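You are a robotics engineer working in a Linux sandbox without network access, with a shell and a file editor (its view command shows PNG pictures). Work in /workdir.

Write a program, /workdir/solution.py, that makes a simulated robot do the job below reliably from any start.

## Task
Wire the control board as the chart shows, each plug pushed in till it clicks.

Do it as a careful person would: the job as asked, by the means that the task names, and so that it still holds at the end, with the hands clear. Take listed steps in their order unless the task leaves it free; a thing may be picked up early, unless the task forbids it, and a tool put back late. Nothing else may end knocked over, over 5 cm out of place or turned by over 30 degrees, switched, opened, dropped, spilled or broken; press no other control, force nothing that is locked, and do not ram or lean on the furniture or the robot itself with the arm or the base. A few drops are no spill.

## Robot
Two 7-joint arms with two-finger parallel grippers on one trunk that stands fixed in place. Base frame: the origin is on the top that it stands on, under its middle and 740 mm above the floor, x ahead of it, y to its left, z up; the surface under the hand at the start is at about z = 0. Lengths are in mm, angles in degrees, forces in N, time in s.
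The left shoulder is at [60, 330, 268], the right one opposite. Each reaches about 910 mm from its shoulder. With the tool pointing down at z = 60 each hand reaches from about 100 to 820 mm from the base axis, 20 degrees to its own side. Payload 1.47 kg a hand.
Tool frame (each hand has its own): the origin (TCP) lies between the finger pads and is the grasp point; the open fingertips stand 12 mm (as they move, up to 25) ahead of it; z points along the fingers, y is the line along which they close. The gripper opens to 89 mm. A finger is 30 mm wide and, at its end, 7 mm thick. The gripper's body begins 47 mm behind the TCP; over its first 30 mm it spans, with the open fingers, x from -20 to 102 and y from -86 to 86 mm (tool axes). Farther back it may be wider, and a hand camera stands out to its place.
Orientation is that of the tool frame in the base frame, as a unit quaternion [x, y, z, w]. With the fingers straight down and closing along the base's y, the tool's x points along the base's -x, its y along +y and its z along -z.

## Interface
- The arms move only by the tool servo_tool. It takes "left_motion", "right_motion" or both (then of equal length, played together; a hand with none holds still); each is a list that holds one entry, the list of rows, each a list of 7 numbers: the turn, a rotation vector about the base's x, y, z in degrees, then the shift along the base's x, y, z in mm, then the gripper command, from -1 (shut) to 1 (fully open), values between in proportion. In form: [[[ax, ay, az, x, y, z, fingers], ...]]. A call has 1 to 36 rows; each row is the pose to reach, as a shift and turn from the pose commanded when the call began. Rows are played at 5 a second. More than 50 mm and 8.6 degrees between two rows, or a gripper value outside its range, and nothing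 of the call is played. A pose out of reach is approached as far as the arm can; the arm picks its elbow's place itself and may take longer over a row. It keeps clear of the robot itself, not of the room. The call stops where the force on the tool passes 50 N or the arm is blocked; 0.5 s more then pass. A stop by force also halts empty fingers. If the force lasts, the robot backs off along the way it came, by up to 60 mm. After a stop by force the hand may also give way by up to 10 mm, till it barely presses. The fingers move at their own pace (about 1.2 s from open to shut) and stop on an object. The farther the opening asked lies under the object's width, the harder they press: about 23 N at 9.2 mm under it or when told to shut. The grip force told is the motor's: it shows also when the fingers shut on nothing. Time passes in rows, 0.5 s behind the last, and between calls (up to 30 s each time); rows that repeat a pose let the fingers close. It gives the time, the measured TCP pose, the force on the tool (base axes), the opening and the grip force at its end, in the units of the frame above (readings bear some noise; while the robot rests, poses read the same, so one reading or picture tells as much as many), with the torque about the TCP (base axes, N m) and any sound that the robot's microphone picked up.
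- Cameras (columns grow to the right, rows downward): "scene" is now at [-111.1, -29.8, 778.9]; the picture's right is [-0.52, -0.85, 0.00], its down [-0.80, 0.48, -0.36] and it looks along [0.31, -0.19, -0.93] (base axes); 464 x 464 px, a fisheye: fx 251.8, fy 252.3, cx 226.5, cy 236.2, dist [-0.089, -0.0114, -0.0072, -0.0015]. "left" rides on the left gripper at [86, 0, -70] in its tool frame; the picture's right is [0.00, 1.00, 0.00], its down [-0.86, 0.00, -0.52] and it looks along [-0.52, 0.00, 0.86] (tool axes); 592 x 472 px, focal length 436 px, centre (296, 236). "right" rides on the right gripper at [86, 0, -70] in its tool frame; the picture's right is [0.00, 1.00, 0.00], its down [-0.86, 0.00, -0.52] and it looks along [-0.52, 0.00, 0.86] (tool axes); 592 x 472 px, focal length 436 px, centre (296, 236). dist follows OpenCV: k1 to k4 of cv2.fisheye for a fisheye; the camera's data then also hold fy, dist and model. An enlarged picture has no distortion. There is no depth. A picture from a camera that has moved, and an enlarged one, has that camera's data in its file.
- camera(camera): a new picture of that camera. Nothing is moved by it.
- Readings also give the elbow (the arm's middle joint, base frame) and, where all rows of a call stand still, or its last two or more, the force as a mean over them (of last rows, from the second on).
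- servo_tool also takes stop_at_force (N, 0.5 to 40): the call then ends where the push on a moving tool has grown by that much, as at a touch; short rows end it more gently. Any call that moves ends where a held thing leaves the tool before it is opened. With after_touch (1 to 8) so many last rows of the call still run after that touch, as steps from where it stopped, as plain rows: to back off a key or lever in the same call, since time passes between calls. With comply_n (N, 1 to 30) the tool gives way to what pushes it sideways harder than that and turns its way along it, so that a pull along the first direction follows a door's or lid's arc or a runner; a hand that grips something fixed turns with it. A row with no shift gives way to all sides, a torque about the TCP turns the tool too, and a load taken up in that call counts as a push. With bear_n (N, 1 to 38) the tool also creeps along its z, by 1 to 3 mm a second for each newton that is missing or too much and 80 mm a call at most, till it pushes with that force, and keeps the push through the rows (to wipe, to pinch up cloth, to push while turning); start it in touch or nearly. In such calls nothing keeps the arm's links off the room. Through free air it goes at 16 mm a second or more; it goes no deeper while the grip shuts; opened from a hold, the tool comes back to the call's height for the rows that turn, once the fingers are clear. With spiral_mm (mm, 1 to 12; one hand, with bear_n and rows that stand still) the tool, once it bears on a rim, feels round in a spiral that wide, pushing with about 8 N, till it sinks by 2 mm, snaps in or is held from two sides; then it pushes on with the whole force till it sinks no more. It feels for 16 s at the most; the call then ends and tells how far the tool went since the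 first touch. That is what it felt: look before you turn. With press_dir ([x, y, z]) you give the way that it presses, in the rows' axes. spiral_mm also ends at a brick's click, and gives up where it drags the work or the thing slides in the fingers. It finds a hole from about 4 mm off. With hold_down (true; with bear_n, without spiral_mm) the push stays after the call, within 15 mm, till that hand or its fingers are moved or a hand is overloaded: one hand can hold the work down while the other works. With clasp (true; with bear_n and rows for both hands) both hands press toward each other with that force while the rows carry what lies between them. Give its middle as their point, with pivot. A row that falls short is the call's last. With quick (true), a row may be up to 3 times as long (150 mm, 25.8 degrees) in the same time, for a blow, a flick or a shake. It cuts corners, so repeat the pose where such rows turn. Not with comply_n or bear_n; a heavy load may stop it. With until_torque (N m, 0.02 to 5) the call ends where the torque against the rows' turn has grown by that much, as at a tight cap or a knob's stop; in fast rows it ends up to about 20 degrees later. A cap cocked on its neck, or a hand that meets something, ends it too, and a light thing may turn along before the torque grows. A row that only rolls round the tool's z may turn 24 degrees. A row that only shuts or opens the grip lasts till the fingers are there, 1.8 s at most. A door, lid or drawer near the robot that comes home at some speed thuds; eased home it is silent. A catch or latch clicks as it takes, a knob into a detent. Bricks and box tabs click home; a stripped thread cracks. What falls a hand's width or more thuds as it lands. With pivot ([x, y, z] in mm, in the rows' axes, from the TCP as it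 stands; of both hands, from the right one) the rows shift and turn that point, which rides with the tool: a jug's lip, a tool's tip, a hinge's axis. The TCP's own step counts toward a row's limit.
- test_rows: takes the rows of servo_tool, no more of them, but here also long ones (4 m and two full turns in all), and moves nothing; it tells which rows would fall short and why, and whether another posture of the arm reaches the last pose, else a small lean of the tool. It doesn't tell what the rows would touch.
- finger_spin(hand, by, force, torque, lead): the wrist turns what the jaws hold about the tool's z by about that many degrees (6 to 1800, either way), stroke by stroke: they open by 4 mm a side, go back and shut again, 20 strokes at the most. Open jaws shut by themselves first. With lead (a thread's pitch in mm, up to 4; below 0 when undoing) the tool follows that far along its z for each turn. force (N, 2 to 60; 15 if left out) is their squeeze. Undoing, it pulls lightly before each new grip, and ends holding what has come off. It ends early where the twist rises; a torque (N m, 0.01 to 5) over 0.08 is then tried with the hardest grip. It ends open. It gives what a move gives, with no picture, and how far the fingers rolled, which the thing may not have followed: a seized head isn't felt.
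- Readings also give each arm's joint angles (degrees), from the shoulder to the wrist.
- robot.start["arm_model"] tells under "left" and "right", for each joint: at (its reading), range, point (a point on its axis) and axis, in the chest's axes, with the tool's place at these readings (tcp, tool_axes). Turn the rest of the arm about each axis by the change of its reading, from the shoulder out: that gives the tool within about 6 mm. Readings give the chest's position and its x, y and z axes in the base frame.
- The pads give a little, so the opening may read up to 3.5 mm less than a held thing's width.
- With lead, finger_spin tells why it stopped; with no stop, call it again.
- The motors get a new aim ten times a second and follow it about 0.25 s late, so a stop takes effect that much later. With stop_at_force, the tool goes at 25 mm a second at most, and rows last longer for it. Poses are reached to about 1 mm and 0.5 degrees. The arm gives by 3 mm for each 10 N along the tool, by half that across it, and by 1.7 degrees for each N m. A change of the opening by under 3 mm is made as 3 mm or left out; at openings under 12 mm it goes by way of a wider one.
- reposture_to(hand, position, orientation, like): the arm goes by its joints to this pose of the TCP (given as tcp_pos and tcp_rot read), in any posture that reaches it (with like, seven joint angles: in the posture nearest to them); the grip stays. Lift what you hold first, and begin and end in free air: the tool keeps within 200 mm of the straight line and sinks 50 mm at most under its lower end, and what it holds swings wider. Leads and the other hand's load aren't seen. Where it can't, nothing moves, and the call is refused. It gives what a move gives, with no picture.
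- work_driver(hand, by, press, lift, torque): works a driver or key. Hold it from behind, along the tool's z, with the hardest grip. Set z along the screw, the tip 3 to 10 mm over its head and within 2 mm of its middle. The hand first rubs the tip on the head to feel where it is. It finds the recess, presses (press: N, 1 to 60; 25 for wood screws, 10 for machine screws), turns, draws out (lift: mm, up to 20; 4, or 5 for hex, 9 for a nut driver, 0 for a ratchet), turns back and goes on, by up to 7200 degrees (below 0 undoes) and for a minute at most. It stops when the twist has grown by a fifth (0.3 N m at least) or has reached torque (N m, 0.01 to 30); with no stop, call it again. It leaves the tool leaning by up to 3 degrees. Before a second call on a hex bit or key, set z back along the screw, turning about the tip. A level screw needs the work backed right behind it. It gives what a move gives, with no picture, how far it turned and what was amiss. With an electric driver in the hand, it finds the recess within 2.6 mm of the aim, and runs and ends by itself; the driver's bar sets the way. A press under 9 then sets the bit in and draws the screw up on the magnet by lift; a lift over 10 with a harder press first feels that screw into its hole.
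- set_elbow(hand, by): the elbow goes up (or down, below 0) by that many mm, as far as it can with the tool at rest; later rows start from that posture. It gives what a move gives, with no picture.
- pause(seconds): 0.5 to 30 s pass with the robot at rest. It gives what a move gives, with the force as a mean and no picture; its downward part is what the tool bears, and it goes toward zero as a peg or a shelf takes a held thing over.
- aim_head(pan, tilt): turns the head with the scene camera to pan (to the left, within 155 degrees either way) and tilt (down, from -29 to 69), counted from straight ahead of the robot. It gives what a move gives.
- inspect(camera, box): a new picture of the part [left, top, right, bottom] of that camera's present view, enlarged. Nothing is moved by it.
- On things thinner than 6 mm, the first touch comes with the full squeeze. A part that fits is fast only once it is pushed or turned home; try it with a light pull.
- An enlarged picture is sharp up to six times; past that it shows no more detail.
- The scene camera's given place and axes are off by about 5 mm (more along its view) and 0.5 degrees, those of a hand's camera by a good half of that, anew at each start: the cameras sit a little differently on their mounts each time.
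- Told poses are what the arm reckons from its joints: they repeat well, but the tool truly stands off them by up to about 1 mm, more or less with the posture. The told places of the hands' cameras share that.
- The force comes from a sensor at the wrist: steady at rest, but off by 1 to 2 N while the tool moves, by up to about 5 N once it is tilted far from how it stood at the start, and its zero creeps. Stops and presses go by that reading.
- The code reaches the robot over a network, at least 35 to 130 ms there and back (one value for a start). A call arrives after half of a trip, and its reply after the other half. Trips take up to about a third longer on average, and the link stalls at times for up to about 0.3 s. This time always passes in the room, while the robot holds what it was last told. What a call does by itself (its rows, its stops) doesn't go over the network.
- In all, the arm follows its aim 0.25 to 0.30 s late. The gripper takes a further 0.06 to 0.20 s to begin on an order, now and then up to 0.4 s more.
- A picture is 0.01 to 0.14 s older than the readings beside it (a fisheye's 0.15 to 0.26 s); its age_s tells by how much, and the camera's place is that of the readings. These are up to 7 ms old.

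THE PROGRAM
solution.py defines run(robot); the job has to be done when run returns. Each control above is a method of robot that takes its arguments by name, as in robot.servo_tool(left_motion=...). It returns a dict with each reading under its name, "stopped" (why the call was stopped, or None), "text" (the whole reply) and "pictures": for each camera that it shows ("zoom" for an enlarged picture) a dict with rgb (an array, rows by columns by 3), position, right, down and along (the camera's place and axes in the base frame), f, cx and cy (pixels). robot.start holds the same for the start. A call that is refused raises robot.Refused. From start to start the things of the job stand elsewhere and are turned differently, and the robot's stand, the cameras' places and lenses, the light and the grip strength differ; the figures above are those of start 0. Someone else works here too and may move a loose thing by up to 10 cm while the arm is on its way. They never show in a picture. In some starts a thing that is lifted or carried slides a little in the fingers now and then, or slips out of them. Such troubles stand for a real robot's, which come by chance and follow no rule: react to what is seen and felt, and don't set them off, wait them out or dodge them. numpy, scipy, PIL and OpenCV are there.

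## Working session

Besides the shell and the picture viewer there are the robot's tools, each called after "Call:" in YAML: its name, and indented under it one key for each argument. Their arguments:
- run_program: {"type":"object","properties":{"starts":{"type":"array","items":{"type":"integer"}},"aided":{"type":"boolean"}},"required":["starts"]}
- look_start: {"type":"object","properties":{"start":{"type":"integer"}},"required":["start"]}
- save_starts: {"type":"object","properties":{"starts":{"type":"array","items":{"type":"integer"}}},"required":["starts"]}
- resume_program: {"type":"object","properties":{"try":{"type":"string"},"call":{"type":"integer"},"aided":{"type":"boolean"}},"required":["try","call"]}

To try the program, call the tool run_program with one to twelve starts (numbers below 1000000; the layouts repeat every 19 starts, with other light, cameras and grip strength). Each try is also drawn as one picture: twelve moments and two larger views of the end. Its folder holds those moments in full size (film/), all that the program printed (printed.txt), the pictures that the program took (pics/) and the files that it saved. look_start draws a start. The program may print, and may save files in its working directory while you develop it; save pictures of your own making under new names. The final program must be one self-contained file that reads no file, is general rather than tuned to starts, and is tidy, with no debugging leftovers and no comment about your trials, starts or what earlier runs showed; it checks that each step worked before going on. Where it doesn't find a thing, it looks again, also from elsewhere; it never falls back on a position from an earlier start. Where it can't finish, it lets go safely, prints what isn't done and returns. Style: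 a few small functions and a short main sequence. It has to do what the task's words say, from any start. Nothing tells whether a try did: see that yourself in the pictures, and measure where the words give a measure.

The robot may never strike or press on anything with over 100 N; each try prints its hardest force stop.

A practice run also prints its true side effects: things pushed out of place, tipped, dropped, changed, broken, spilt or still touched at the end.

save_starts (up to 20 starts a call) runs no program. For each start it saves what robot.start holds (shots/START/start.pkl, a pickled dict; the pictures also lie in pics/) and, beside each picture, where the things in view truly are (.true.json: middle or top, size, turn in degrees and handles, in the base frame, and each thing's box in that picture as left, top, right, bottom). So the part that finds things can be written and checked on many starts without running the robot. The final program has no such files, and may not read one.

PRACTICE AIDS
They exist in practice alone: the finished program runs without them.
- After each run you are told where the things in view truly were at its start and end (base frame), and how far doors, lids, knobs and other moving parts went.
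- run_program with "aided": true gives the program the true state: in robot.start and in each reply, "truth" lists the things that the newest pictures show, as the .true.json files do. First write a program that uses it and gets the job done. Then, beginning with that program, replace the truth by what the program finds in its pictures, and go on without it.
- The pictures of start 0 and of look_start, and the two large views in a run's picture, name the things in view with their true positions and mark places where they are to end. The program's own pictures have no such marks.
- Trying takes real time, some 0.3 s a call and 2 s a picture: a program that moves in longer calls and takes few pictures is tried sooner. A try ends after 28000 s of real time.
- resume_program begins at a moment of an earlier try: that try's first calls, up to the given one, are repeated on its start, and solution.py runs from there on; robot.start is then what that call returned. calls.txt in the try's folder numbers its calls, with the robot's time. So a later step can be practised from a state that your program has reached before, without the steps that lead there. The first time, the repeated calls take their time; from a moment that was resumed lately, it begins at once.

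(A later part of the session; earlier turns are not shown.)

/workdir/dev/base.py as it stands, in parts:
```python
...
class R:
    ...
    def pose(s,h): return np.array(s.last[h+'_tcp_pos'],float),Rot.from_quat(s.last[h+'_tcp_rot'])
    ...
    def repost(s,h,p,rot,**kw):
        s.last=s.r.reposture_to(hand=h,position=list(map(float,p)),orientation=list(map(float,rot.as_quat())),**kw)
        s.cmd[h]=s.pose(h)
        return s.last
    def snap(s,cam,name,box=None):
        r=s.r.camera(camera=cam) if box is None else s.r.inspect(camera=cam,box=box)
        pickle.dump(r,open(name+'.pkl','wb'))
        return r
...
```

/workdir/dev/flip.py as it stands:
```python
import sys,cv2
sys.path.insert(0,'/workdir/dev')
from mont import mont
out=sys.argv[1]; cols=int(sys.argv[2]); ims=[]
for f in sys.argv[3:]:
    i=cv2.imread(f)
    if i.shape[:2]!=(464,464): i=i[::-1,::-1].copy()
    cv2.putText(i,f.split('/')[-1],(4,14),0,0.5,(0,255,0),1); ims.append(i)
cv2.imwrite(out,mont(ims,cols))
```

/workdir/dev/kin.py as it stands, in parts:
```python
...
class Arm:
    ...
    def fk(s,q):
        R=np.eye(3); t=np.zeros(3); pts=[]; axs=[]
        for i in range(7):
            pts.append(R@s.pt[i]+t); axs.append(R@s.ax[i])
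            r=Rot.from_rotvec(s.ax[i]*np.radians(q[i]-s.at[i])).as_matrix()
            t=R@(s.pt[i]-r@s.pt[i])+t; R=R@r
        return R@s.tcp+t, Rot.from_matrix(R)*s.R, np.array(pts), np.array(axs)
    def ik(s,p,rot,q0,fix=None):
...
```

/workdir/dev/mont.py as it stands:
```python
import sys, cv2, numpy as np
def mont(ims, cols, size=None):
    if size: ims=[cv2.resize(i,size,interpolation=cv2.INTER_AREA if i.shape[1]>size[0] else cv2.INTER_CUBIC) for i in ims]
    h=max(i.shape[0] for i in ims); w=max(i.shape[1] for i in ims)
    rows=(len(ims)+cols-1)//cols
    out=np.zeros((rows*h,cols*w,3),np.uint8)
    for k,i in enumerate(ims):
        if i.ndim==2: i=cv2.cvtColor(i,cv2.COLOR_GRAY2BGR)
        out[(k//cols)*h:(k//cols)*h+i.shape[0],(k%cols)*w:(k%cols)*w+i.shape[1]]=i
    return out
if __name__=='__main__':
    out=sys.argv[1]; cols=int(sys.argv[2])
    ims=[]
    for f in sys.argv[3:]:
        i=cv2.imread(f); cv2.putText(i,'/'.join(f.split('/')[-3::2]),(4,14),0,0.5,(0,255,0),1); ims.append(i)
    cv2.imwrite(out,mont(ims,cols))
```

```bash
cd /workdir; sed -E 's/ J \[.*\] E \[[^]]*\]//' runs/006_start0/printed.txt | cut -c1-330 | head -50; cd runs/006_start0/pics; python3 /workdir/dev/flip.py /workdir/dev/v0.png 3 $(ls *.png | tail -n +4); python3 -c "
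import cv2; i=cv2.imread('/workdir/dev/v0.png'); cv2.imwrite('/workdir/dev/v2.png',cv2.resize(i,None,fx=.8,fy=.8,interpolation=cv2.INTER_AREA))"
```

```text
 4.5 [323.9, -189.0, 70.6] [0.026, 1.0, -0.001, 0.002] F [0.2, 0.6, -0.2] T [-0.08, 0.03, 0.01] gap 28.1 0.0 None {}
   truth pre [329.0, -189.0, 6.0] -93.0 90 [0.0, 12.0]
 5.5 [323.9, -188.9, 31.8] [0.025, 1.0, -0.001, 0.001] F [-0.2, 0.0, 0.0] T [0.01, -0.03, 0.01] gap 28.1 0.1 None {}
touch 7.2 [324.0, -188.5, 25.0] [0.025, 1.0, 0.0, 0.001] F [0.1, 0.5, 0.8] T [-0.05, 0.04, 0.02] gap 28.1 0.1 stopped in row 5 (right hand): the force on the tool changed by as much as was asked; the commanded pose now lies on the row's line, as far along as the tool got {'stopped in row 5 (right hand)': "the force on the tool c
 8.1 [323.8, -188.9, 27.7] [0.025, 1.0, 0.0, 0.001] F [0.1, 0.1, 0.0] T [0.0, 0.01, 0.01] gap 28.1 0.1 None {}
   truth down [329.0, -189.0, 6.0] -93.0 90 [0.0, 12.0]
shut 10.4 [323.9, -188.9, 27.7] [0.025, 1.0, 0.0, 0.001] F [0.2, 0.1, 0.4] T [0.01, 0.02, 0.01] gap 13.9 22.9 None {}
   truth shut [329.0, -189.0, 6.0] -93.0 90 [0.0, 12.0]
 11.4 [323.5, -189.3, 60.0] [0.025, 1.0, 0.0, 0.001] F [0.2, 0.1, -0.6] T [-0.03, 0.02, 0.0] gap 13.9 22.8 None {}
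   truth lift [329.0, -190.0, 38.0] -93.0 90 [32.0, 45.0]
 12.9 [363.8, -203.5, 49.9] [0.002, 1.0, 0.003, -0.001] F [0.1, 0.1, -0.1] T [-0.01, 0.02, 0.01] gap 13.9 23.6 None {}
   truth front [369.0, -203.0, 28.0] -90.0 90 [22.0, 34.0]
6 14.0 [370.3, -203.5, 49.4] [0.002, 1.0, 0.003, -0.001] F [0.1, 0.3, -0.4] T [-0.04, 0.01, 0.01] gap 13.9 23.2 None {}
7 15.0 [371.2, -203.7, 49.4] [0.002, 1.0, 0.003, -0.001] F [0.3, 0.2, -0.3] T [-0.03, 0.05, 0.01] gap 13.9 22.7 None {}
8 16.0 [372.7, -203.7, 49.4] [0.002, 1.0, 0.003, -0.001] F [0.1, 0.2, -0.5] T [-0.03, 0.01, 0.01] gap 13.9 23.3 None {}
9 17.0 [372.5, -203.7, 49.4] [0.002, 1.0, 0.003, -0.001] F [0.3, -0.1, -0.3] T [0.03, 0.05, 0.02] gap 13.9 22.6 None {}
10 17.9 [373.9, -203.3, 49.5] [0.002, 1.0, 0.003, -0.001] F [-0.1, 0.3, -0.3] T [-0.04, 0.0, 0.01] gap 13.9 23.1 None {}
11 19.0 [374.7, -203.7, 50.5] [0.002, 1.0, 0.003, -0.001] F [-0.1, 0.2, 0.1] T [-0.02, -0.01, 0.01] gap 13.9 22.8 None {}
12 20.0 [374.9, -203.4, 49.1] [0.001, 1.0, 0.0, 0.0] F [-1.7, 0.8, -2.1] T [-0.04, 0.08, 0.02] gap 13.9 22.7 None {}
13 21.0 [375.8, -203.6, 49.1] [0.001, 1.0, 0.0, -0.002] F [-2.7, 0.6, -2.8] T [-0.02, 0.14, 0.02] gap 13.9 22.4 None {}
14 21.9 [376.3, -203.8, 49.1] [0.001, 1.0, 0.0, -0.002] F [-3.2, 0.5, -2.6] T [0.02, 0.13, 0.03] gap 13.9 23.2 None {}
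15 22.9 [376.4, -203.6, 49.0] [0.002, 1.0, -0.001, -0.003] F [-4.9, 0.1, -1.4] T [0.01, 0.15, 0.01] gap 13.9 23.0 None {}
16 23.9 [376.7, -203.4, 49.1] [0.001, 1.0, -0.001, -0.003] F [-7.7, 0.8, 0.8] T [0.0, 0.17, 0.01] gap 13.9 23.0 None {}
17 24.9 [376.9, -203.3, 49.1] [-0.001, 1.0, -0.001, -0.004] F [-10.0, 1.3, 2.5] T [-0.01, 0.2, 0.02] gap 13.9 22.6 None {}
18 25.8 [378.0, -203.2, 49.1] [0.0, 1.0, 0.0, -0.004] F [-8.5, 0.7, 1.3] T [0.02, 0.2, 0.02] gap 13.9 23.1 None {}
19 26.8 [378.4, -203.1, 49.1] [0.0, 1.0, -0.001, -0.004] F [-9.7, 0.6, 1.7] T [0.03, 0.21, 0.02] gap 13.9 22.9 None {}
20 27.8 [379.0, -203.2, 49.1] [-0.001, 1.0, 0.0, -0.005] F [-12.3, 1.8, 3.2] T [0.01, 0.17, 0.04] gap 13.9 22.7 None {}
21 28.8 [379.6, -203.0, 49.2] [0.0, 1.0, -0.002, -0.005] F [-13.8, -0.7, 5.0] T [0.02, 0.22, 0.0] gap 13.9 22.3 None {}
22 29.7 [383.0, -203.1, 49.2] [0.0, 1.0, 0.0, -0.004] F [-7.4, 2.0, -0.9] T [-0.05, 0.16, 0.04] gap 13.9 23.0 None {'heard': 'snap'}
23 30.7 [383.5, -203.0, 49.2] [0.001, 1.0, -0.001, -0.004] F [-10.7, 1.0, 2.7] T [-0.06, 0.14, 0.0] gap 13.9 22.9 None {}
24 31.7 [383.5, -203.0, 49.2] [0.001, 1.0, -0.001, -0.004] F [-12.0, 0.5, 3.9] T [-0.07, 0.14, -0.01] gap 13.9 22.7 None {}
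25 32.7 [383.6, -202.9, 49.0] [0.001, 1.0, -0.002, -0.005] F [-16.9, -0.9, 8.7] T [-0.1, 0.19, -0.06] gap 13.9 22.7 None {}
   truth in [388.0, -203.0, 27.0] -90.0 89 [21.0, 34.0]
back 33.8 [383.5, -203.0, 49.0] [0.001, 1.0, 0.0, -0.002] F [-4.8, 1.8, -2.3] T [-0.06, 0.13, 0.01] gap 13.9 23.0 None {}
back 34.8 [383.4, -203.1, 49.0] [0.0, 1.0, 0.001, -0.001] F [0.1, 3.0, -6.2] T [0.02, 0.13, 0.05] gap 13.9 22.8 None {}
open 37.2 [383.4, -203.1, 48.9] [0.0, 1.0, 0.001, -0.001] F [0.1, 0.6, -0.3] T [-0.08, 0.03, 0.01] gap 24.1 0.1 None {}
up 38.4 [384.1, -203.6, 99.8] [0.002, 1.0, -0.001, 0.001] F [0.0, 0.2, -0.2] T [-0.03, 0.01, 0.01] gap 24.1 0.1 None {}
   truth end [388.0, -203.0, 27.0] -90.0 89 [21.0, 33.0]
..........................................................................................................................................................................................................................................................................................................................................
```

View /workdir/dev/v2.png

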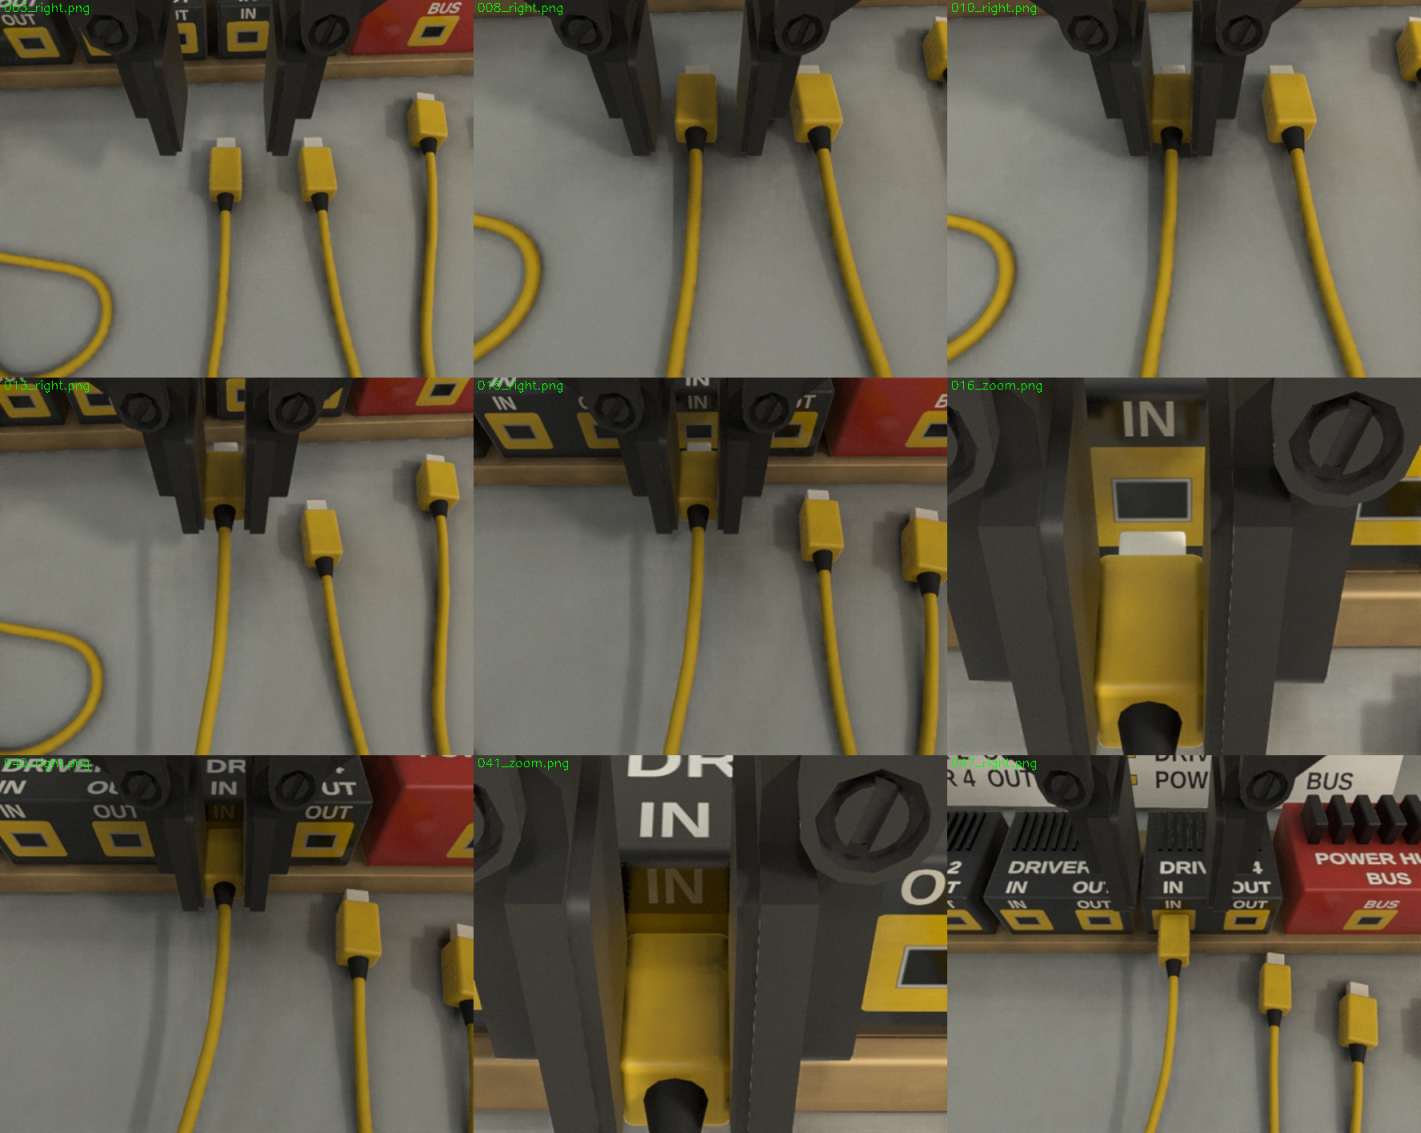

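```bash
cd /workdir; cat > solution.py <<'EOF'
import sys,os,time
sys.path.insert(0,'/workdir/dev')
def run(robot):
    from base import R,ori,np
    r=R(robot); h='right'
    out=open('log.txt','w'); sys.stdout=out
    def tr(tag):
        x=r.snap(h,tag); p=r.pose(h)[0]
        t=min((t for t in x['truth'] if 'plug' in t['name']),key=lambda t:np.linalg.norm(np.array(t['centre'])-p))
        print('   truth',tag,t['centre'],t['yaw'],t['tilt'],t['foot_top_z'])
    def sh(tag):
        l=r.last; print(tag,l['clock'],l[h+'_tcp_pos'],l[h+'_contact_force'],l[h+'_finger_gap'],(l['stopped'] or '')[:60],l.get('heard'))
    def G(w): return 2*w/89-1
    r.go('left',[470,330,300],ori(0,0))
    P=np.array([329,-189.]); yaw=-3; d=np.array([np.cos(np.radians(yaw)),np.sin(np.radians(yaw))])
    Q=P-d*5
    r.go(h,[*Q,70],ori(yaw,0),g=G(28),hold=4)
    r.go(h,[*Q,27.5],hold=1)
    r.go(h,r.cmd[h][0],g=-1,hold=4); sh('shut')
    r.go(h,[*Q,60],hold=1)
    pre=np.array([370,-203.1,49.0])
    for dy,dz in [(0,0)]+[(a,0) for a in (1,1.5,2,2.5,3,-1,-1.5,-2,-2.5)]+[(0,a) for a in (1,1.5,2,2.5,3,-1,-1.5,-2,-2.5)]:
        r.go(h,pre+[0,dy,dz],ori(0,0),hold=1); a=r.last[h+'_tcp_pos']
        r.go(h,pre+[11,dy,dz],step=1.5,stop_at_force=7); sh(f'{dy} {dz} {a}')
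        r.go(h,pre+[0,dy,dz],step=5)
    tr('a')
    r.go(h,pre+[2,3,2.5],hold=1)
    r.last=robot.servo_tool(right_motion=[[[0,0,0,0,0,0,-1]]*3],bear_n=20,spiral_mm=5,press_dir=[1,0,0]); print(r.last['text']); r.cmd[h]=r.pose(h)
    tr('b')
    for k in range(14):
        r.go(h,r.cmd[h][0]-[1.5,0,0],hold=1); sh('pull')
    tr('c')
    out.close(); sys.stdout=sys.__stdout__
EOF
```

```text
(no output)
```

Call:
run_program:
  starts: [0]
  aided: true

```text
start 0: the program ran to its end; ended at 110 s after 81 calls; force stops 0; side effects: cb lead6 a is still touched; picture: runs/007_start0/film.png
truly, at the start (base frame, mm): blue network lead middle [211.0, 183.0, 4.0]; orange lamp lead middle [214.0, 129.0, 4.0]; yellow bus lead middle [221.0, 45.0, 3.0]; yellow bus lead middle [195.0, -40.0, 3.0]; yellow bus lead middle [289.0, -88.0, 3.0]; yellow bus plug middle [347.0, -18.0, 6.0], turned -84.0 degrees; yellow bus plug middle [351.0, -60.0, 6.0], turned -84.0 degrees; yellow bus lead middle [241.0, -206.0, 3.0]; yellow bus plug middle [329.0, -189.0, 6.0], turned -93.0 degrees; yellow bus plug middle [327.0, -231.0, 6.0], turned -93.0 degrees; yellow bus lead middle [265.0, -291.0, 3.0]; yellow bus plug middle [355.0, -292.0, 6.0], turned -104.0 degrees; yellow bus plug middle [344.0, -333.0, 6.0], turned -104.0 degrees; wiring chart middle [611.0, -147.0, 133.0], turned -91.0 degrees; white middle plate middle [420.0, -520.0, 15.0], turned -80.0 degrees; left roller board middle [270.0, -515.0, 5.0], turned -90.0 degrees
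truly, at the end (base frame, mm): blue network lead middle [211.0, 183.0, 4.0]; orange lamp lead middle [214.0, 129.0, 4.0]; yellow bus lead middle [221.0, 45.0, 3.0]; yellow bus lead middle [195.0, -40.0, 3.0]; yellow bus lead middle [289.0, -88.0, 3.0]; yellow bus lead middle [281.0, -227.0, 15.0]; yellow bus plug middle [364.0, -203.0, 31.0], turned -90.0 degrees; yellow bus plug middle [372.0, -255.0, 6.0], turned -96.0 degrees; yellow bus lead middle [265.0, -291.0, 3.0]; yellow bus plug middle [355.0, -292.0, 6.0], turned -104.0 degrees; wiring chart middle [611.0, -147.0, 133.0], turned -91.0 degrees; white middle plate middle [420.0, -520.0, 15.0], turned -80.0 degrees; left roller board middle [270.0, -515.0, 5.0], turned -90.0 degrees
```

```bash
cd /workdir; cut -c1-400 runs/007_start0/log.txt | grep -v '^left\|^chest'
```

```text
shut 7.9 [324.0, -188.8, 28.1] [0.4, 0.3, 0.8] 13.9  None
0 0 [370.0, -203.4, 48.8] 12.2 [376.4, -203.0, 49.1] [-1.3, 0.0, 0.8] 13.9 stopped in row 8 (right hand): the force on the tool changed None
1 0 [370.8, -202.7, 48.7] 15.9 [374.7, -201.8, 49.1] [-0.1, 0.7, 0.7] 13.9 stopped in row 6 (right hand): the force on the tool changed None
1.5 0 [369.9, -202.5, 48.6] 19.5 [375.1, -201.4, 49.1] [-0.6, 0.4, 1.0] 13.9 stopped in row 6 (right hand): the force on the tool changed None
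2 0 [369.7, -202.0, 49.1] 23.3 [375.0, -201.6, 48.9] [-0.1, 0.3, 1.2] 13.9 stopped in row 6 (right hand): the force on the tool changed None
2.5 0 [369.8, -201.3, 48.6] 27.5 [375.4, -200.9, 48.7] [-1.2, 0.1, 0.2] 13.9 stopped in row 8 (right hand): the force on the tool changed None
3 0 [370.2, -200.4, 49.1] 31.5 [375.7, -200.0, 48.6] [-0.3, 0.3, -0.3] 13.9 stopped in row 8 (right hand): the force on the tool changed None
-1 0 [369.7, -203.8, 49.6] 35.8 [376.3, -203.6, 48.9] [-1.8, 0.0, 0.8] 13.9 stopped in row 8 (right hand): the force on the tool changed None
-1.5 0 [369.7, -205.0, 50.0] 39.9 [375.3, -205.4, 48.8] [-1.0, 0.3, 0.3] 13.9 stopped in row 8 (right hand): the force on the tool changed None
-2 0 [370.0, -205.1, 50.0] 43.9 [375.3, -205.1, 49.0] [-0.6, 0.2, 0.1] 13.9 stopped in row 8 (right hand): the force on the tool changed None
-2.5 0 [369.9, -204.6, 50.0] 48.1 [375.6, -205.6, 49.2] [-0.7, -0.1, -0.4] 13.9 stopped in row 8 (right hand): the force on the tool changed None
0 1 [370.4, -202.9, 50.4] 52.6 [376.5, -203.1, 49.6] [-1.7, 0.3, -3.0] 13.9 stopped in row 8 (right hand): the force on the tool changed None
0 1.5 [370.9, -203.0, 51.5] 56.9 [376.3, -203.5, 50.1] [-0.9, 0.7, -3.9] 13.9 stopped in row 8 (right hand): the force on the tool changed None
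0 2 [371.4, -202.4, 52.7] 60.7 [374.7, -202.4, 52.1] [-0.3, 0.2, -0.5] 13.9 stopped in row 6 (right hand): the force on the tool changed None
0 2.5 [370.5, -203.4, 51.4] 64.6 [377.2, -203.0, 51.3] [-2.0, 0.5, 0.6] 13.9 stopped in row 8 (right hand): the force on the tool changed None
0 3 [370.2, -203.3, 51.9] 68.7 [377.7, -203.0, 51.5] [-6.7, 0.2, 0.9] 13.9  None
0 -1 [369.9, -203.2, 48.9] 73.1 [376.1, -203.1, 48.0] [-0.8, 0.3, 0.0] 13.9 stopped in row 7 (right hand): the force on the tool changed None
0 -1.5 [369.7, -203.3, 47.7] 77.3 [376.0, -203.7, 47.9] [-0.7, 0.3, -0.2] 13.9 stopped in row 8 (right hand): the force on the tool changed None
0 -2 [370.4, -202.5, 47.3] 81.3 [375.8, -202.6, 46.7] [-0.8, 0.1, 0.8] 13.9 stopped in row 7 (right hand): the force on the tool changed None
0 -2.5 [370.3, -203.3, 46.9] 85.5 [376.1, -203.3, 46.3] [-1.0, 0.6, -0.1] 13.9 stopped in row 8 (right hand): the force on the tool changed None
   truth a [374.0, -203.0, 25.0] -90.0 84 [17.0, 33.0]
clock: 96.2
right_tcp_pos: [385.4, -202.8, 54.5]
right_tcp_rot: [-0.004, 0.997, -0.002, -0.083]
right_contact_force: [-0.7, 0.3, 1.2]
right_mean force: [-10.37, 0.61, 0.25]
right_wrist_torque: [-0.06, 0.0, 0.03]
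right_finger_gap: 13.9
right_gripper_force: 22.5
right_joint angles: [122.5, -10.9, -103.8, 145.1, -11.6, 42.0, -151.8]
right_elbow: [139.1, -359.9, 553.0]
right joints allow a turn about the tool's z of: [330.0, -60.0]
the right tool went since the first touch: [9.2, -2.8, 4.0]
head pan, tilt: [-31.3, 68.8]
stopped in row 3 (right hand): it sank and bears again, or is held from two sides; the commanded pose is now the measured one
   truth b [384.0, -203.0, 32.0] -90.0 76 [21.0, 42.0]
pull 97.2 [385.0, -202.8, 54.5] [3.7, 0.8, -2.1] 13.9  None
pull 98.2 [384.3, -202.8, 54.7] [3.7, 0.1, -1.0] 13.9  None
pull 99.2 [380.7, -202.9, 54.4] [-0.1, -0.1, 0.1] 13.9  None
pull 100.2 [379.8, -202.4, 54.6] [0.3, -0.2, 0.1] 13.9  None
pull 101.1 [378.2, -202.9, 54.5] [0.4, -0.2, 0.0] 13.9  None
pull 102.1 [376.9, -202.9, 54.2] [0.0, -0.2, 0.2] 13.9  None
pull 103.1 [375.4, -203.0, 54.2] [0.1, -0.4, -0.4] 13.9  None
pull 104.1 [373.2, -202.9, 54.3] [0.3, -0.2, -0.1] 13.9  None
pull 105.0 [371.9, -203.2, 54.2] [0.6, 0.1, 0.0] 13.9  None
pull 106.0 [371.1, -202.7, 53.9] [0.1, -0.4, 0.2] 13.9  None
pull 107.0 [368.8, -203.0, 54.2] [0.4, -0.2, 0.0] 13.9  None
pull 108.0 [368.1, -202.7, 54.2] [0.4, -0.5, -0.1] 13.9  None
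pull 109.0 [365.9, -203.3, 54.3] [0.1, -0.1, 0.1] 13.9  None
pull 109.9 [365.2, -202.8, 54.1] [0.3, -0.3, -0.3] 13.9  None
   truth c [364.0, -203.0, 31.0] -90.0 76 [20.0, 42.0]
```

```bash
cd /workdir; cat > dev/t3.py <<'EOF'
import sys,pickle; sys.path.insert(0,'/workdir/dev')
from kin import *; from base import ori
np.set_printoptions(precision=0,suppress=True,linewidth=200)
st=pickle.load(open('shots/0/start.pkl','rb'))
a=Arm(st,'left')
for j5 in (150,-150):
  for p in ([300,240,27],[400,240,49],[260,330,27],[260,330,120],[430,400,49],[380,400,120],[350,150,120],[380,300,300],[380,300,500]):
    q,e=a.ik(np.array(p),ori(0,0),np.array([0,10,0,120,j5,-40,0.]),lambda q,pts,axs:q[4]-j5)
    t,r,pts,axs=a.fk(q)
    print(p,q,round(e,1),pts[3],pts[3]+axs[3]*65,pts[5])
print('positive branch')
for p in ([300,240,27],[400,240,49],[260,330,27],[260,330,120],[430,400,49],[380,400,120],[380,300,300],[400,330,500]):
  for yaw in (-30,0,30):
    q,e=a.ik(np.array(p),ori(yaw,0),np.array([-30,-10,30,150,20,30,160.]),lambda q,pts,axs:q[6]-160)
    t,r,pts,axs=a.fk(q)
    print(p,yaw,q,round(e,1),pts[3],pts[3]+axs[3]*65,pts[5])
EOF
python3 dev/t3.py
```

```text
[300, 240, 27] [-26.  17.  56. 144. 150. -29.  55.] 0.0 [182. 342. 539.] [212. 397. 523.] [344. 178. 274.]
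[400, 240, 49] [-20.  28.  45. 123. 150. -41.  45.] 0.0 [232. 353. 510.] [254. 410. 489.] [454. 186. 296.]
[260, 330, 27] [-73.  13.  83. 156. 150. -26.  38.] 0.0 [131. 382. 552.] [142. 444. 538.] [320. 283. 274.]
[260, 330, 120] [ 70. -28. -54. 152. 150. -49.  40.] 0.0 [ 63. 447. 542.] [ 83. 504. 517.] [318. 281. 367.]
[430, 400, 49] [-42.  31.  42. 117. 150. -43.  18.] 0.0 [221. 428. 499.] [216. 489. 476.] [502. 376. 296.]
[380, 400, 120] [-72.  24.  73. 126. 150. -51.  20.] 0.0 [148. 441. 530.] [148. 501. 504.] [452. 375. 367.]
[350, 150, 120] [-23.  25.  69. 123. 150. -52.  63.] 0.0 [209. 341. 526.] [250. 385. 500.] [385.  82. 367.]
[380, 300, 300] [107. -31. -73. 109. 150. -82.  41.] 0.0 [148. 448. 527.] [182. 494. 494.] [438. 250. 547.]
[380, 300, 500] [ 81.  -9. -62.  78. 169. -95.  16.] 47.9 [102. 360. 561.] [123. 421. 552.] [401. 284. 730.]
[300, 240, 27] [  67.   17.  -56.  144. -150.  -29.  -14.] 0.0 [144. 241. 539.] [158. 302. 555.] [374. 259. 274.]
[400, 240, 49] [  50.   28.  -45.  123. -150.  -41.  -15.] 0.0 [198. 225. 510.] [206. 286. 531.] [473. 260. 296.]
[260, 330, 27] [  73.   13.  -84.  156. -150.  -26.  -38.] 0.0 [131. 278. 552.] [119. 341. 567.] [320. 377. 274.]
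[260, 330, 120] [ -70.  -28.   54.  152. -150.  -49.  -40.] 0.0 [ 63. 213. 542.] [ 43. 270. 566.] [318. 379. 367.]
[430, 400, 49] [  21.   31.  -42.  117. -150.  -43.  -40.] 0.0 [245. 298. 499.] [228. 356. 521.] [489. 448. 296.]
[380, 400, 120] [  48.   24.  -74.  126. -150.  -51.  -44.] 0.0 [186. 266. 530.] [162. 320. 555.] [435. 453. 367.]
[350, 150, 120] [  87.   25.  -69.  123. -150.  -52.    1.] 0.0 [116. 192. 526.] [137. 248. 551.] [426. 149. 367.]
[380, 300, 300] [ -96.  -31.   73.  109. -150.  -82.  -30.] 0.0 [125. 198. 526.] [100. 248. 559.] [446. 338. 547.]
[380, 300, 500] [ -70.   -9.   62.   78. -169.  -95.   -5.] 47.9 [ 96. 293. 561.] [ 87. 356. 570.] [403. 312. 730.]
positive branch
[300, 240, 27] -30 [  1. -14.  25. 172.  16.  22. 160.] 0.0 [ 35. 308. 564.] [ 62. 367. 570.] [225. 253. 274.]
[300, 240, 27] 0 [-40. -33.  76. 167.  60.  38. 160.] 0.0 [-21. 194. 520.] [ 10. 240. 555.] [229. 214. 274.]
[300, 240, 27] 30 [-51. -94.  88. 164.  90.  96. 174.] 6.2 [-81.  69. 248.] [-86.  66. 313.] [242. 203. 275.]
[400, 240, 49] -30 [-55.  -3.  71. 153.   7.  28. 160.] 0.0 [101. 302. 561.] [118. 364. 565.] [325. 253. 296.]
[400, 240, 49] 0 [-71. -29.  92. 150.  48.  40. 160.] 0.0 [ 64. 179. 524.] [ 84. 233. 556.] [329. 214. 296.]
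[400, 240, 49] 30 [ -75. -100.   83.  146.   90.  103.  169.] 3.4 [ 38.  36. 224.] [ 27.  28. 288.] [343. 194. 297.]
[260, 330, 27] -30 [ 11. -27. -19. 181. -19.  27. 161.] 4.7 [-23. 364. 552.] [-30. 428. 542.] [193. 346. 275.]
[260, 330, 27] 0 [-20. -30.  34. 181.  35.  29. 159.] 1.4 [-30. 266. 544.] [-18. 327. 562.] [191. 303. 274.]
[260, 330, 27] 30 [-54. -96.  89. 176.  90.  96. 160.] 0.2 [-69.  63. 237.] [-73.  58. 301.] [211. 272. 274.]
[260, 330, 120] -30 [ 11. -55. -14. 176. -13.  59. 160.] 0.0 [-146.  383.  476.] [-143.  447.  463.] [185. 343. 367.]
[260, 330, 120] 0 [-23. -59.  27. 175.  26.  63. 160.] 0.0 [-140.  221.  460.] [-147.  280.  486.] [189. 304. 367.]
[260, 330, 120] 30 [-58. -91.  58. 170.  59.  96. 160.] 0.0 [-56.  57. 291.] [-85.  74. 346.] [211. 272. 367.]
[430, 400, 49] -30 [-90.  15.  77. 147. -28.  33. 160.] 0.0 [110. 419. 547.] [ 95. 480. 531.] [355. 413. 296.]
[430, 400, 49] 0 [ 55.   7. -64. 148.  13.  30. 160.] 0.0 [132. 310. 556.] [122. 373. 563.] [359. 374. 296.]
[430, 400, 49] 30 [-104.  -36.   97.  144.   55.   46.  160.] 0.0 [154. 169. 500.] [149. 221. 538.] [381. 342. 296.]
[380, 400, 120] -30 [ 38. -28. -52. 153. -29.  49. 160.] 0.0 [  2. 429. 543.] [ -9. 488. 519.] [305. 413. 367.]
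[380, 400, 120] 0 [-33. -19.  22. 154.  10.  44. 160.] 0.0 [ 29. 287. 561.] [ 15. 350. 569.] [309. 374. 367.]
[380, 400, 120] 30 [-81. -45.  68. 151.  49.  61. 160.] 0.0 [ 78. 131. 488.] [ 61. 177. 531.] [331. 342. 367.]
[380, 300, 300] -30 [ 16. -31.  -9. 134.  -5.  78. 160.] 0.0 [-42. 368. 545.] [-31. 432. 540.] [305. 313. 547.]
[380, 300, 300] 0 [-47. -42.  38. 132.  25.  84. 160.] 0.0 [-29. 185. 512.] [-47. 242. 539.] [309. 274. 547.]
[380, 300, 300] 30 [-89. -77.  47. 128.  51. 113. 160.] 0.0 [ 94.  52. 370.] [ 50.  64. 417.] [331. 242. 547.]
[400, 330, 500] -30 [ 38. -20. -26.  88.  -9. 110. 160.] 0.0 [ 31. 382. 559.] [ 45. 445. 550.] [325. 343. 747.]
[400, 330, 500] 0 [-65. -27.  40.  87.  18. 113. 160.] 0.0 [ 50. 229. 548.] [ 21. 284. 567.] [329. 304. 747.]
[400, 330, 500] 30 [-112.  -54.   40.   83.   46.  133.  160.] 0.0 [172. 145. 473.] [117. 150. 507.] [351. 272. 747.]
```

```bash
cd /workdir; cat > dev/t3.py <<'EOF'
import sys,pickle; sys.path.insert(0,'/workdir/dev')
from kin import *; from base import ori
np.set_printoptions(precision=0,suppress=True,linewidth=200)
st=pickle.load(open('shots/0/start.pkl','rb'))
a=Arm(st,'left'); b=Arm(st,'right')
def env(a,q0,q1):
    P=[];T=[]
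    for t in np.linspace(0,1,21):
        q=np.array(q0)*(1-t)+np.array(q1)*t
        p,r,pts,axs=a.fk(q)
        tool=p+r.apply([[x,y,z] for x,z in((-20,-60),(110,-60),(110,-110),(-15,14),(15,14)) for y in((-86,86) if x==-20 else (-50,50))])
        balls=[pts[3]+axs[3]*65,pts[5]+axs[5]*50,pts[5]-axs[5]*50,pts[6]]
        P+=list(tool)+[c+d for c in balls for d in np.r_[np.eye(3),-np.eye(3)]*50]; T.append(p)
    P=np.array(P);T=np.array(T); d=T[-1]-T[0]; d/=np.linalg.norm(d)+1e-9
    dev=np.linalg.norm(np.cross(T-T[0],d),axis=1).max()
    return 'xmax %.0f y %.0f..%.0f zmin %.0f zmin(x>560) %.0f dev %.0f sink %.0f'%(P[:,0].max(),P[:,1].min(),P[:,1].max(),P[:,2].min(),P[P[:,0]>560][:,2].min() if (P[:,0]>560).any() else 999,dev,min(T[0,2],T[-1,2])-T[:,2].min())
q,e=a.ik(np.array([370,290,330]),ori(0,0),np.array([0,-10,30,110,-160,-80,-20.]),lambda q,pts,axs:q[4]+160); print('park',q,e,a.fk(q)[2][3],b.fk(q)[0])
for j1 in (0,20,-30):
  q,e=a.ik(np.array([370,290,300]),ori(0,0),np.array([j1,-10,30,110,-160,-80,-20.]),lambda q,pts,axs:q[0]-j1); print('park',q,e,a.fk(q)[2][3])
W=[[0,-22,22,135,0,70,-90],[0,-22,22,135,-40,10,-60],[0,-22,22,135,-130,-20,-40],[-30,-18,48,112,-160,-78,-10]]
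for w in W: print(w,a.fk(w)[0],a.fk(w)[2][3])
for i in range(len(W)-1): print(env(a,W[i],W[i+1]))
print('direct',env(a,W[0],W[-1]))
for s in range(19):
    s0=pickle.load(open(f'shots/{s}/start.pkl','rb'))
    print(s,env(a,s0['left_joint angles'],s0['left_joint angles'])[:22],'|',env(a,s0['left_joint angles'],W[0]),'|',env(a,s0['right_joint angles'],W[0]))
EOF
python3 dev/t3.py 2>&1 | grep -v Warn
```

```text
park [ -85.  -21.   72.  105. -160.  -83.  -17.] 0.00010831057755720426 [101. 236. 547.] [ 370. -290.  330.]
park [  -3.   -4.    7.  109. -175.  -74.    2.] 15.464931158688467 [ 94. 326. 564.]
park [  18.   -1.  -15.  107. -175.  -75.    2.] 18.915872866954466 [105. 329. 562.]
park [ -32.   -5.   35.  110. -175.  -74.    2.] 7.41703081519432 [ 89. 312. 564.]
[0, -22, 22, 135, 0, 70, -90] [386. 212. 238.] [ -5. 310. 558.]
[0, -22, 22, 135, -40, 10, -60] [546. 105. 401.] [ -5. 310. 558.]
[0, -22, 22, 135, -130, -20, -40] [425.  60. 296.] [ -5. 310. 558.]
[-30, -18, 48, 112, -160, -78, -10] [295. 151. 327.] [ 30. 268. 557.]
xmax 588 y -7..421 zmin 218 zmin(x>560) 338 dev 55 sink 0
xmax 583 y -30..421 zmin 241 zmin(x>560) 429 dev 50 sink 0
xmax 466 y 6..421 zmin 241 zmin(x>560) 999 dev 26 sink 2
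direct xmax 609 y -70..421 zmin 218 zmin(x>560) 355 dev 306 sink 0
0 xmax 488 y 62..451 zmi | xmax 488 y 62..452 zmin 218 zmin(x>560) 999 dev 6 sink 0 | xmax 475 y 75..592 zmin 218 zmin(x>560) 999 dev 27 sink 0
1 xmax 456 y 136..494 zm | xmax 475 y 76..494 zmin 218 zmin(x>560) 999 dev 6 sink 0 | xmax 475 y 75..557 zmin 218 zmin(x>560) 999 dev 35 sink 0
2 xmax 465 y 255..497 zm | xmax 537 y 76..497 zmin 218 zmin(x>560) 999 dev 13 sink 0 | xmax 475 y -14..443 zmin 218 zmin(x>560) 999 dev 6 sink 0
3 xmax 491 y 52..447 zmi | xmax 491 y 52..449 zmin 218 zmin(x>560) 999 dev 5 sink 0 | xmax 475 y 73..566 zmin 218 zmin(x>560) 999 dev 22 sink 0
4 xmax 530 y 285..484 zm | xmax 566 y 76..484 zmin 218 zmin(x>560) 303 dev 16 sink 0 | xmax 476 y -40..434 zmin 218 zmin(x>560) 999 dev 9 sink 0
5 xmax 483 y 79..458 zmi | xmax 483 y 71..458 zmin 218 zmin(x>560) 999 dev 7 sink 0 | xmax 475 y 76..562 zmin 218 zmin(x>560) 999 dev 40 sink 0
6 xmax 496 y 36..434 zmi | xmax 496 y 36..443 zmin 218 zmin(x>560) 999 dev 7 sink 0 | xmax 475 y 74..553 zmin 218 zmin(x>560) 999 dev 31 sink 0
7 xmax 490 y 306..512 zm | xmax 552 y 76..512 zmin 218 zmin(x>560) 999 dev 18 sink 0 | xmax 514 y -79..424 zmin 218 zmin(x>560) 999 dev 15 sink 0
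8 xmax 478 y 88..469 zmi | xmax 478 y 70..469 zmin 218 zmin(x>560) 999 dev 4 sink 0 | xmax 492 y 52..465 zmin 218 zmin(x>560) 999 dev 11 sink 0
9 xmax 475 y 97..526 zmi | xmax 475 y 73..526 zmin 218 zmin(x>560) 999 dev 22 sink 0 | xmax 487 y 68..504 zmin 218 zmin(x>560) 999 dev 27 sink 0
10 xmax 497 y 35..435 zmi | xmax 497 y 35..443 zmin 218 zmin(x>560) 999 dev 7 sink 0 | xmax 478 y 74..529 zmin 218 zmin(x>560) 999 dev 34 sink 0
11 xmax 474 y 100..475 zm | xmax 476 y 73..475 zmin 218 zmin(x>560) 999 dev 5 sink 0 | xmax 475 y 75..576 zmin 218 zmin(x>560) 999 dev 24 sink 0
12 xmax 414 y 58..515 zmi | xmax 475 y 58..515 zmin 218 zmin(x>560) 999 dev 3 sink 0 | xmax 475 y 74..561 zmin 218 zmin(x>560) 999 dev 26 sink 0
13 xmax 466 y 117..566 zm | xmax 475 y 71..566 zmin 218 zmin(x>560) 999 dev 26 sink 0 | xmax 538 y 7..425 zmin 218 zmin(x>560) 999 dev 5 sink 0
14 xmax 487 y 67..456 zmi | xmax 487 y 66..456 zmin 218 zmin(x>560) 999 dev 4 sink 0 | xmax 491 y 55..492 zmin 218 zmin(x>560) 999 dev 23 sink 0
15 xmax 399 y 92..529 zmi | xmax 475 y 67..529 zmin 218 zmin(x>560) 999 dev 6 sink 0 | xmax 475 y 59..519 zmin 218 zmin(x>560) 999 dev 4 sink 0
16 xmax 497 y 36..429 zmi | xmax 497 y 36..437 zmin 218 zmin(x>560) 999 dev 6 sink 0 | xmax 539 y 76..589 zmin 218 zmin(x>560) 999 dev 75 sink 0
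17 xmax 510 y 211..513 zm | xmax 510 y 76..513 zmin 218 zmin(x>560) 999 dev 22 sink 0 | xmax 475 y -8..449 zmin 218 zmin(x>560) 999 dev 6 sink 0
18 xmax 495 y 148..506 zm | xmax 495 y 76..506 zmin 218 zmin(x>560) 999 dev 17 sink 0 | xmax 475 y 58..518 zmin 218 zmin(x>560) 999 dev 6 sink 0
```

```bash
cd /workdir; python3 - <<'EOF' 2>&1 | grep -v Warn
src=open('dev/t3.py').read().split("q,e=a.ik")[0]
exec(src)
q,e=a.ik(np.array([380,280,280]),ori(0,0),np.array([100,18,-110,112,-160,-77,-15.]),lambda q,pts,axs:q[4]+158); print('park',q,e,a.fk(q)[2][3],b.fk(q)[0])
W=[[20,-15,-10,128,0,70,-90],[60,-5,-60,135,-60,10,-60],[100,15,-110,125,-140,-40,-30],np.round(q)]
for w in W: print(w,a.fk(w)[0],a.fk(w)[2][3])
for i in range(len(W)-1): print(env(a,W[i],W[i+1]))
print('direct',env(a,W[1],W[-1]))
for s in range(19):
    s0=pickle.load(open(f'shots/{s}/start.pkl','rb'))
    print(s,env(a,s0['left_joint angles'],s0['left_joint angles'])[:22],'|',env(a,s0['left_joint angles'],W[0])[:53])
sys.path.insert(0,'dev'); from geo import onz
print(onz(st['pictures']['left'],[400,376],0))
EOF
cat > solution.py <<'EOF'
import sys,os,time
sys.path.insert(0,'/workdir/dev')
def run(robot):
    from base import R,ori,np
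    from kin import Arm
    r=R(robot)
    out=open('log.txt','w'); sys.stdout=out
    def sh(h,tag=''):
        l=r.last; print(tag,l['clock'],l[h+'_tcp_pos'],'J',np.round(l[h+'_joint angles']).astype(int),'E',np.round(l[h+'_elbow']).astype(int),(l['stopped'] or '')[:90],[k for k in l if 'leant' in k])
    W=[[20,-15,-10,128,0,70,-90],[60,-5,-60,135,-60,10,-60],[95,19,-108,113,-158,-74,-13]]
    arms={h:Arm(robot.start,h) for h in ('left','right')}
    for w in W:
        for h in arms:
            p,rot,_,_=arms[h].fk(w)
            try: r.repost(h,p,rot,like=[float(v) for v in w]); sh(h,h)
            except robot.Refused as e: print('refused',e)
    robot.aim_head(pan=0,tilt=62)
    r.snap('scene','s0'); r.snap('scene','s1',[130,170,330,320])
    for h,s in (('left',1),('right',-1)):
        for p,yaw in (([380,280,280],0),([330,240,100],0),([290,240,50],30),([290,240,50],-30),([360,240,80],0),([360,100,80],0),([300,0,50],-40),([300,0,50],40),([360,-80,80],0),([260,330,100],0),([260,330,50],60),([260,330,50],-60),([370,330,100],0),([380,280,280],0),([330,240,100],0),([380,280,280],0)):
            r.go(h,[p[0],p[1]*s,p[2]],ori(yaw*s,0)); sh(h,str(yaw))
    out.close(); sys.stdout=sys.__stdout__
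EOF
```

```text
park [  91.   22. -101.  110. -158.  -75.  -17.] 1.4913410844044182e-05 [110. 230. 544.] [ 380. -280.  280.]
[20, -15, -10, 128, 0, 70, -90] [437. 260. 250.] [ 39. 347. 564.]
[60, -5, -60, 135, -60, 10, -60] [604. 298. 230.] [100. 352. 562.]
[100, 15, -110, 125, -140, -40, -30] [478. 276. 215.] [ 98. 264. 556.]
[  91.   22. -101.  110. -158.  -75.  -17.] [382. 281. 280.] [110. 229. 543.]
xmax 652 y 145..473 zmin 186 zmin(x>560) 186 dev 43 sink 0
xmax 656 y 148..467 zmin 178 zmin(x>560) 182 dev 52 sink 3
xmax 517 y 193..441 zmin 188 zmin(x>560) 999 dev 7 sink 0
direct xmax 663 y 115..467 zmin 186 zmin(x>560) 186 dev 111 sink 0
0 xmax 488 y 62..451 zmi | xmax 530 y 62..461 zmin 233 zmin(x>560) 999 dev 4 sin
1 xmax 456 y 136..494 zm | xmax 529 y 130..494 zmin 233 zmin(x>560) 999 dev 1 si
2 xmax 465 y 255..497 zm | xmax 560 y 145..502 zmin 233 zmin(x>560) 999 dev 15 s
3 xmax 491 y 52..447 zmi | xmax 531 y 52..461 zmin 233 zmin(x>560) 999 dev 5 sin
4 xmax 530 y 285..484 zm | xmax 586 y 145..488 zmin 233 zmin(x>560) 307 dev 7 si
5 xmax 483 y 79..458 zmi | xmax 529 y 79..462 zmin 230 zmin(x>560) 999 dev 3 sin
6 xmax 496 y 36..434 zmi | xmax 532 y 36..461 zmin 230 zmin(x>560) 999 dev 6 sin
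7 xmax 490 y 306..512 zm | xmax 571 y 145..514 zmin 233 zmin(x>560) 312 dev 9 si
8 xmax 478 y 88..469 zmi | xmax 529 y 88..469 zmin 233 zmin(x>560) 999 dev 3 sin
9 xmax 475 y 97..526 zmi | xmax 529 y 97..526 zmin 233 zmin(x>560) 999 dev 11 si
10 xmax 497 y 35..435 zmi | xmax 532 y 35..461 zmin 233 zmin(x>560) 999 dev 7 sin
11 xmax 474 y 100..475 zm | xmax 529 y 100..475 zmin 233 zmin(x>560) 999 dev 2 si
12 xmax 414 y 58..515 zmi | xmax 529 y 58..515 zmin 233 zmin(x>560) 999 dev 9 sin
13 xmax 466 y 117..566 zm | xmax 529 y 117..566 zmin 233 zmin(x>560) 999 dev 13 s
14 xmax 487 y 67..456 zmi | xmax 530 y 67..462 zmin 233 zmin(x>560) 999 dev 4 sin
15 xmax 399 y 92..529 zmi | xmax 529 y 92..529 zmin 233 zmin(x>560) 999 dev 9 sin
16 xmax 497 y 36..429 zmi | xmax 532 y 36..461 zmin 228 zmin(x>560) 999 dev 7 sin
17 xmax 510 y 211..513 zm | xmax 530 y 145..513 zmin 233 zmin(x>560) 999 dev 7 si
18 xmax 495 y 148..506 zm | xmax 529 y 134..506 zmin 233 zmin(x>560) 999 dev 2 si
[737. 264.   0.]
```

Call:
run_program:
  starts: [0]

```text
start 0: the program ran to its end; ended at 79 s after 41 calls; force stops 0; side effects: none; picture: runs/008_start0/film.png
truly, at the start (base frame, mm): blue network lead middle [211.0, 183.0, 4.0]; orange lamp lead middle [214.0, 129.0, 4.0]; yellow bus lead middle [221.0, 45.0, 3.0]; yellow bus lead middle [195.0, -40.0, 3.0]; yellow bus lead middle [289.0, -88.0, 3.0]; yellow bus plug middle [347.0, -18.0, 6.0], turned -84.0 degrees; yellow bus plug middle [351.0, -60.0, 6.0], turned -84.0 degrees; yellow bus lead middle [241.0, -206.0, 3.0]; yellow bus plug middle [329.0, -189.0, 6.0], turned -93.0 degrees; yellow bus plug middle [327.0, -231.0, 6.0], turned -93.0 degrees; yellow bus lead middle [265.0, -291.0, 3.0]; yellow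 bus plug middle [355.0, -292.0, 6.0], turned -104.0 degrees; yellow bus plug middle [344.0, -333.0, 6.0], turned -104.0 degrees; wiring chart middle [611.0, -147.0, 133.0], turned -91.0 degrees; white middle plate middle [420.0, -520.0, 15.0], turned -80.0 degrees; left roller board middle [270.0, -515.0, 5.0], turned -90.0 degrees
truly, at the end (base frame, mm): blue network lead middle [211.0, 183.0, 4.0]; blue network plug middle [287.0, 234.0, 6.0], turned -68.0 degrees; blue network plug middle [301.0, 194.0, 6.0], turned -69.0 degrees; orange lamp lead middle [214.0, 129.0, 4.0]; orange lamp plug middle [300.0, 152.0, 7.0], turned -89.0 degrees; orange lamp plug middle [305.0, 109.0, 6.0], turned -89.0 degrees; yellow bus lead middle [221.0, 45.0, 3.0]; yellow bus plug middle [310.0, 58.0, 6.0], turned -95.0 degrees; yellow bus plug middle [306.0, 16.0, 6.0], turned -95.0 degrees; yellow bus lead middle [195.0, -40.0, 3.0]; yellow bus plug middle [283.0, -21.0, 6.0], turned -91.0 degrees; yellow bus plug middle [282.0, -63.0, 6.0], turned -91.0 degrees; yellow bus lead middle [289.0, -88.0, 3.0]; yellow bus plug middle [347.0, -18.0, 6.0], turned -84.0 degrees; yellow bus plug middle [351.0, -60.0, 6.0], turned -84.0 degrees; yellow bus lead middle [241.0, -206.0, 3.0]
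```

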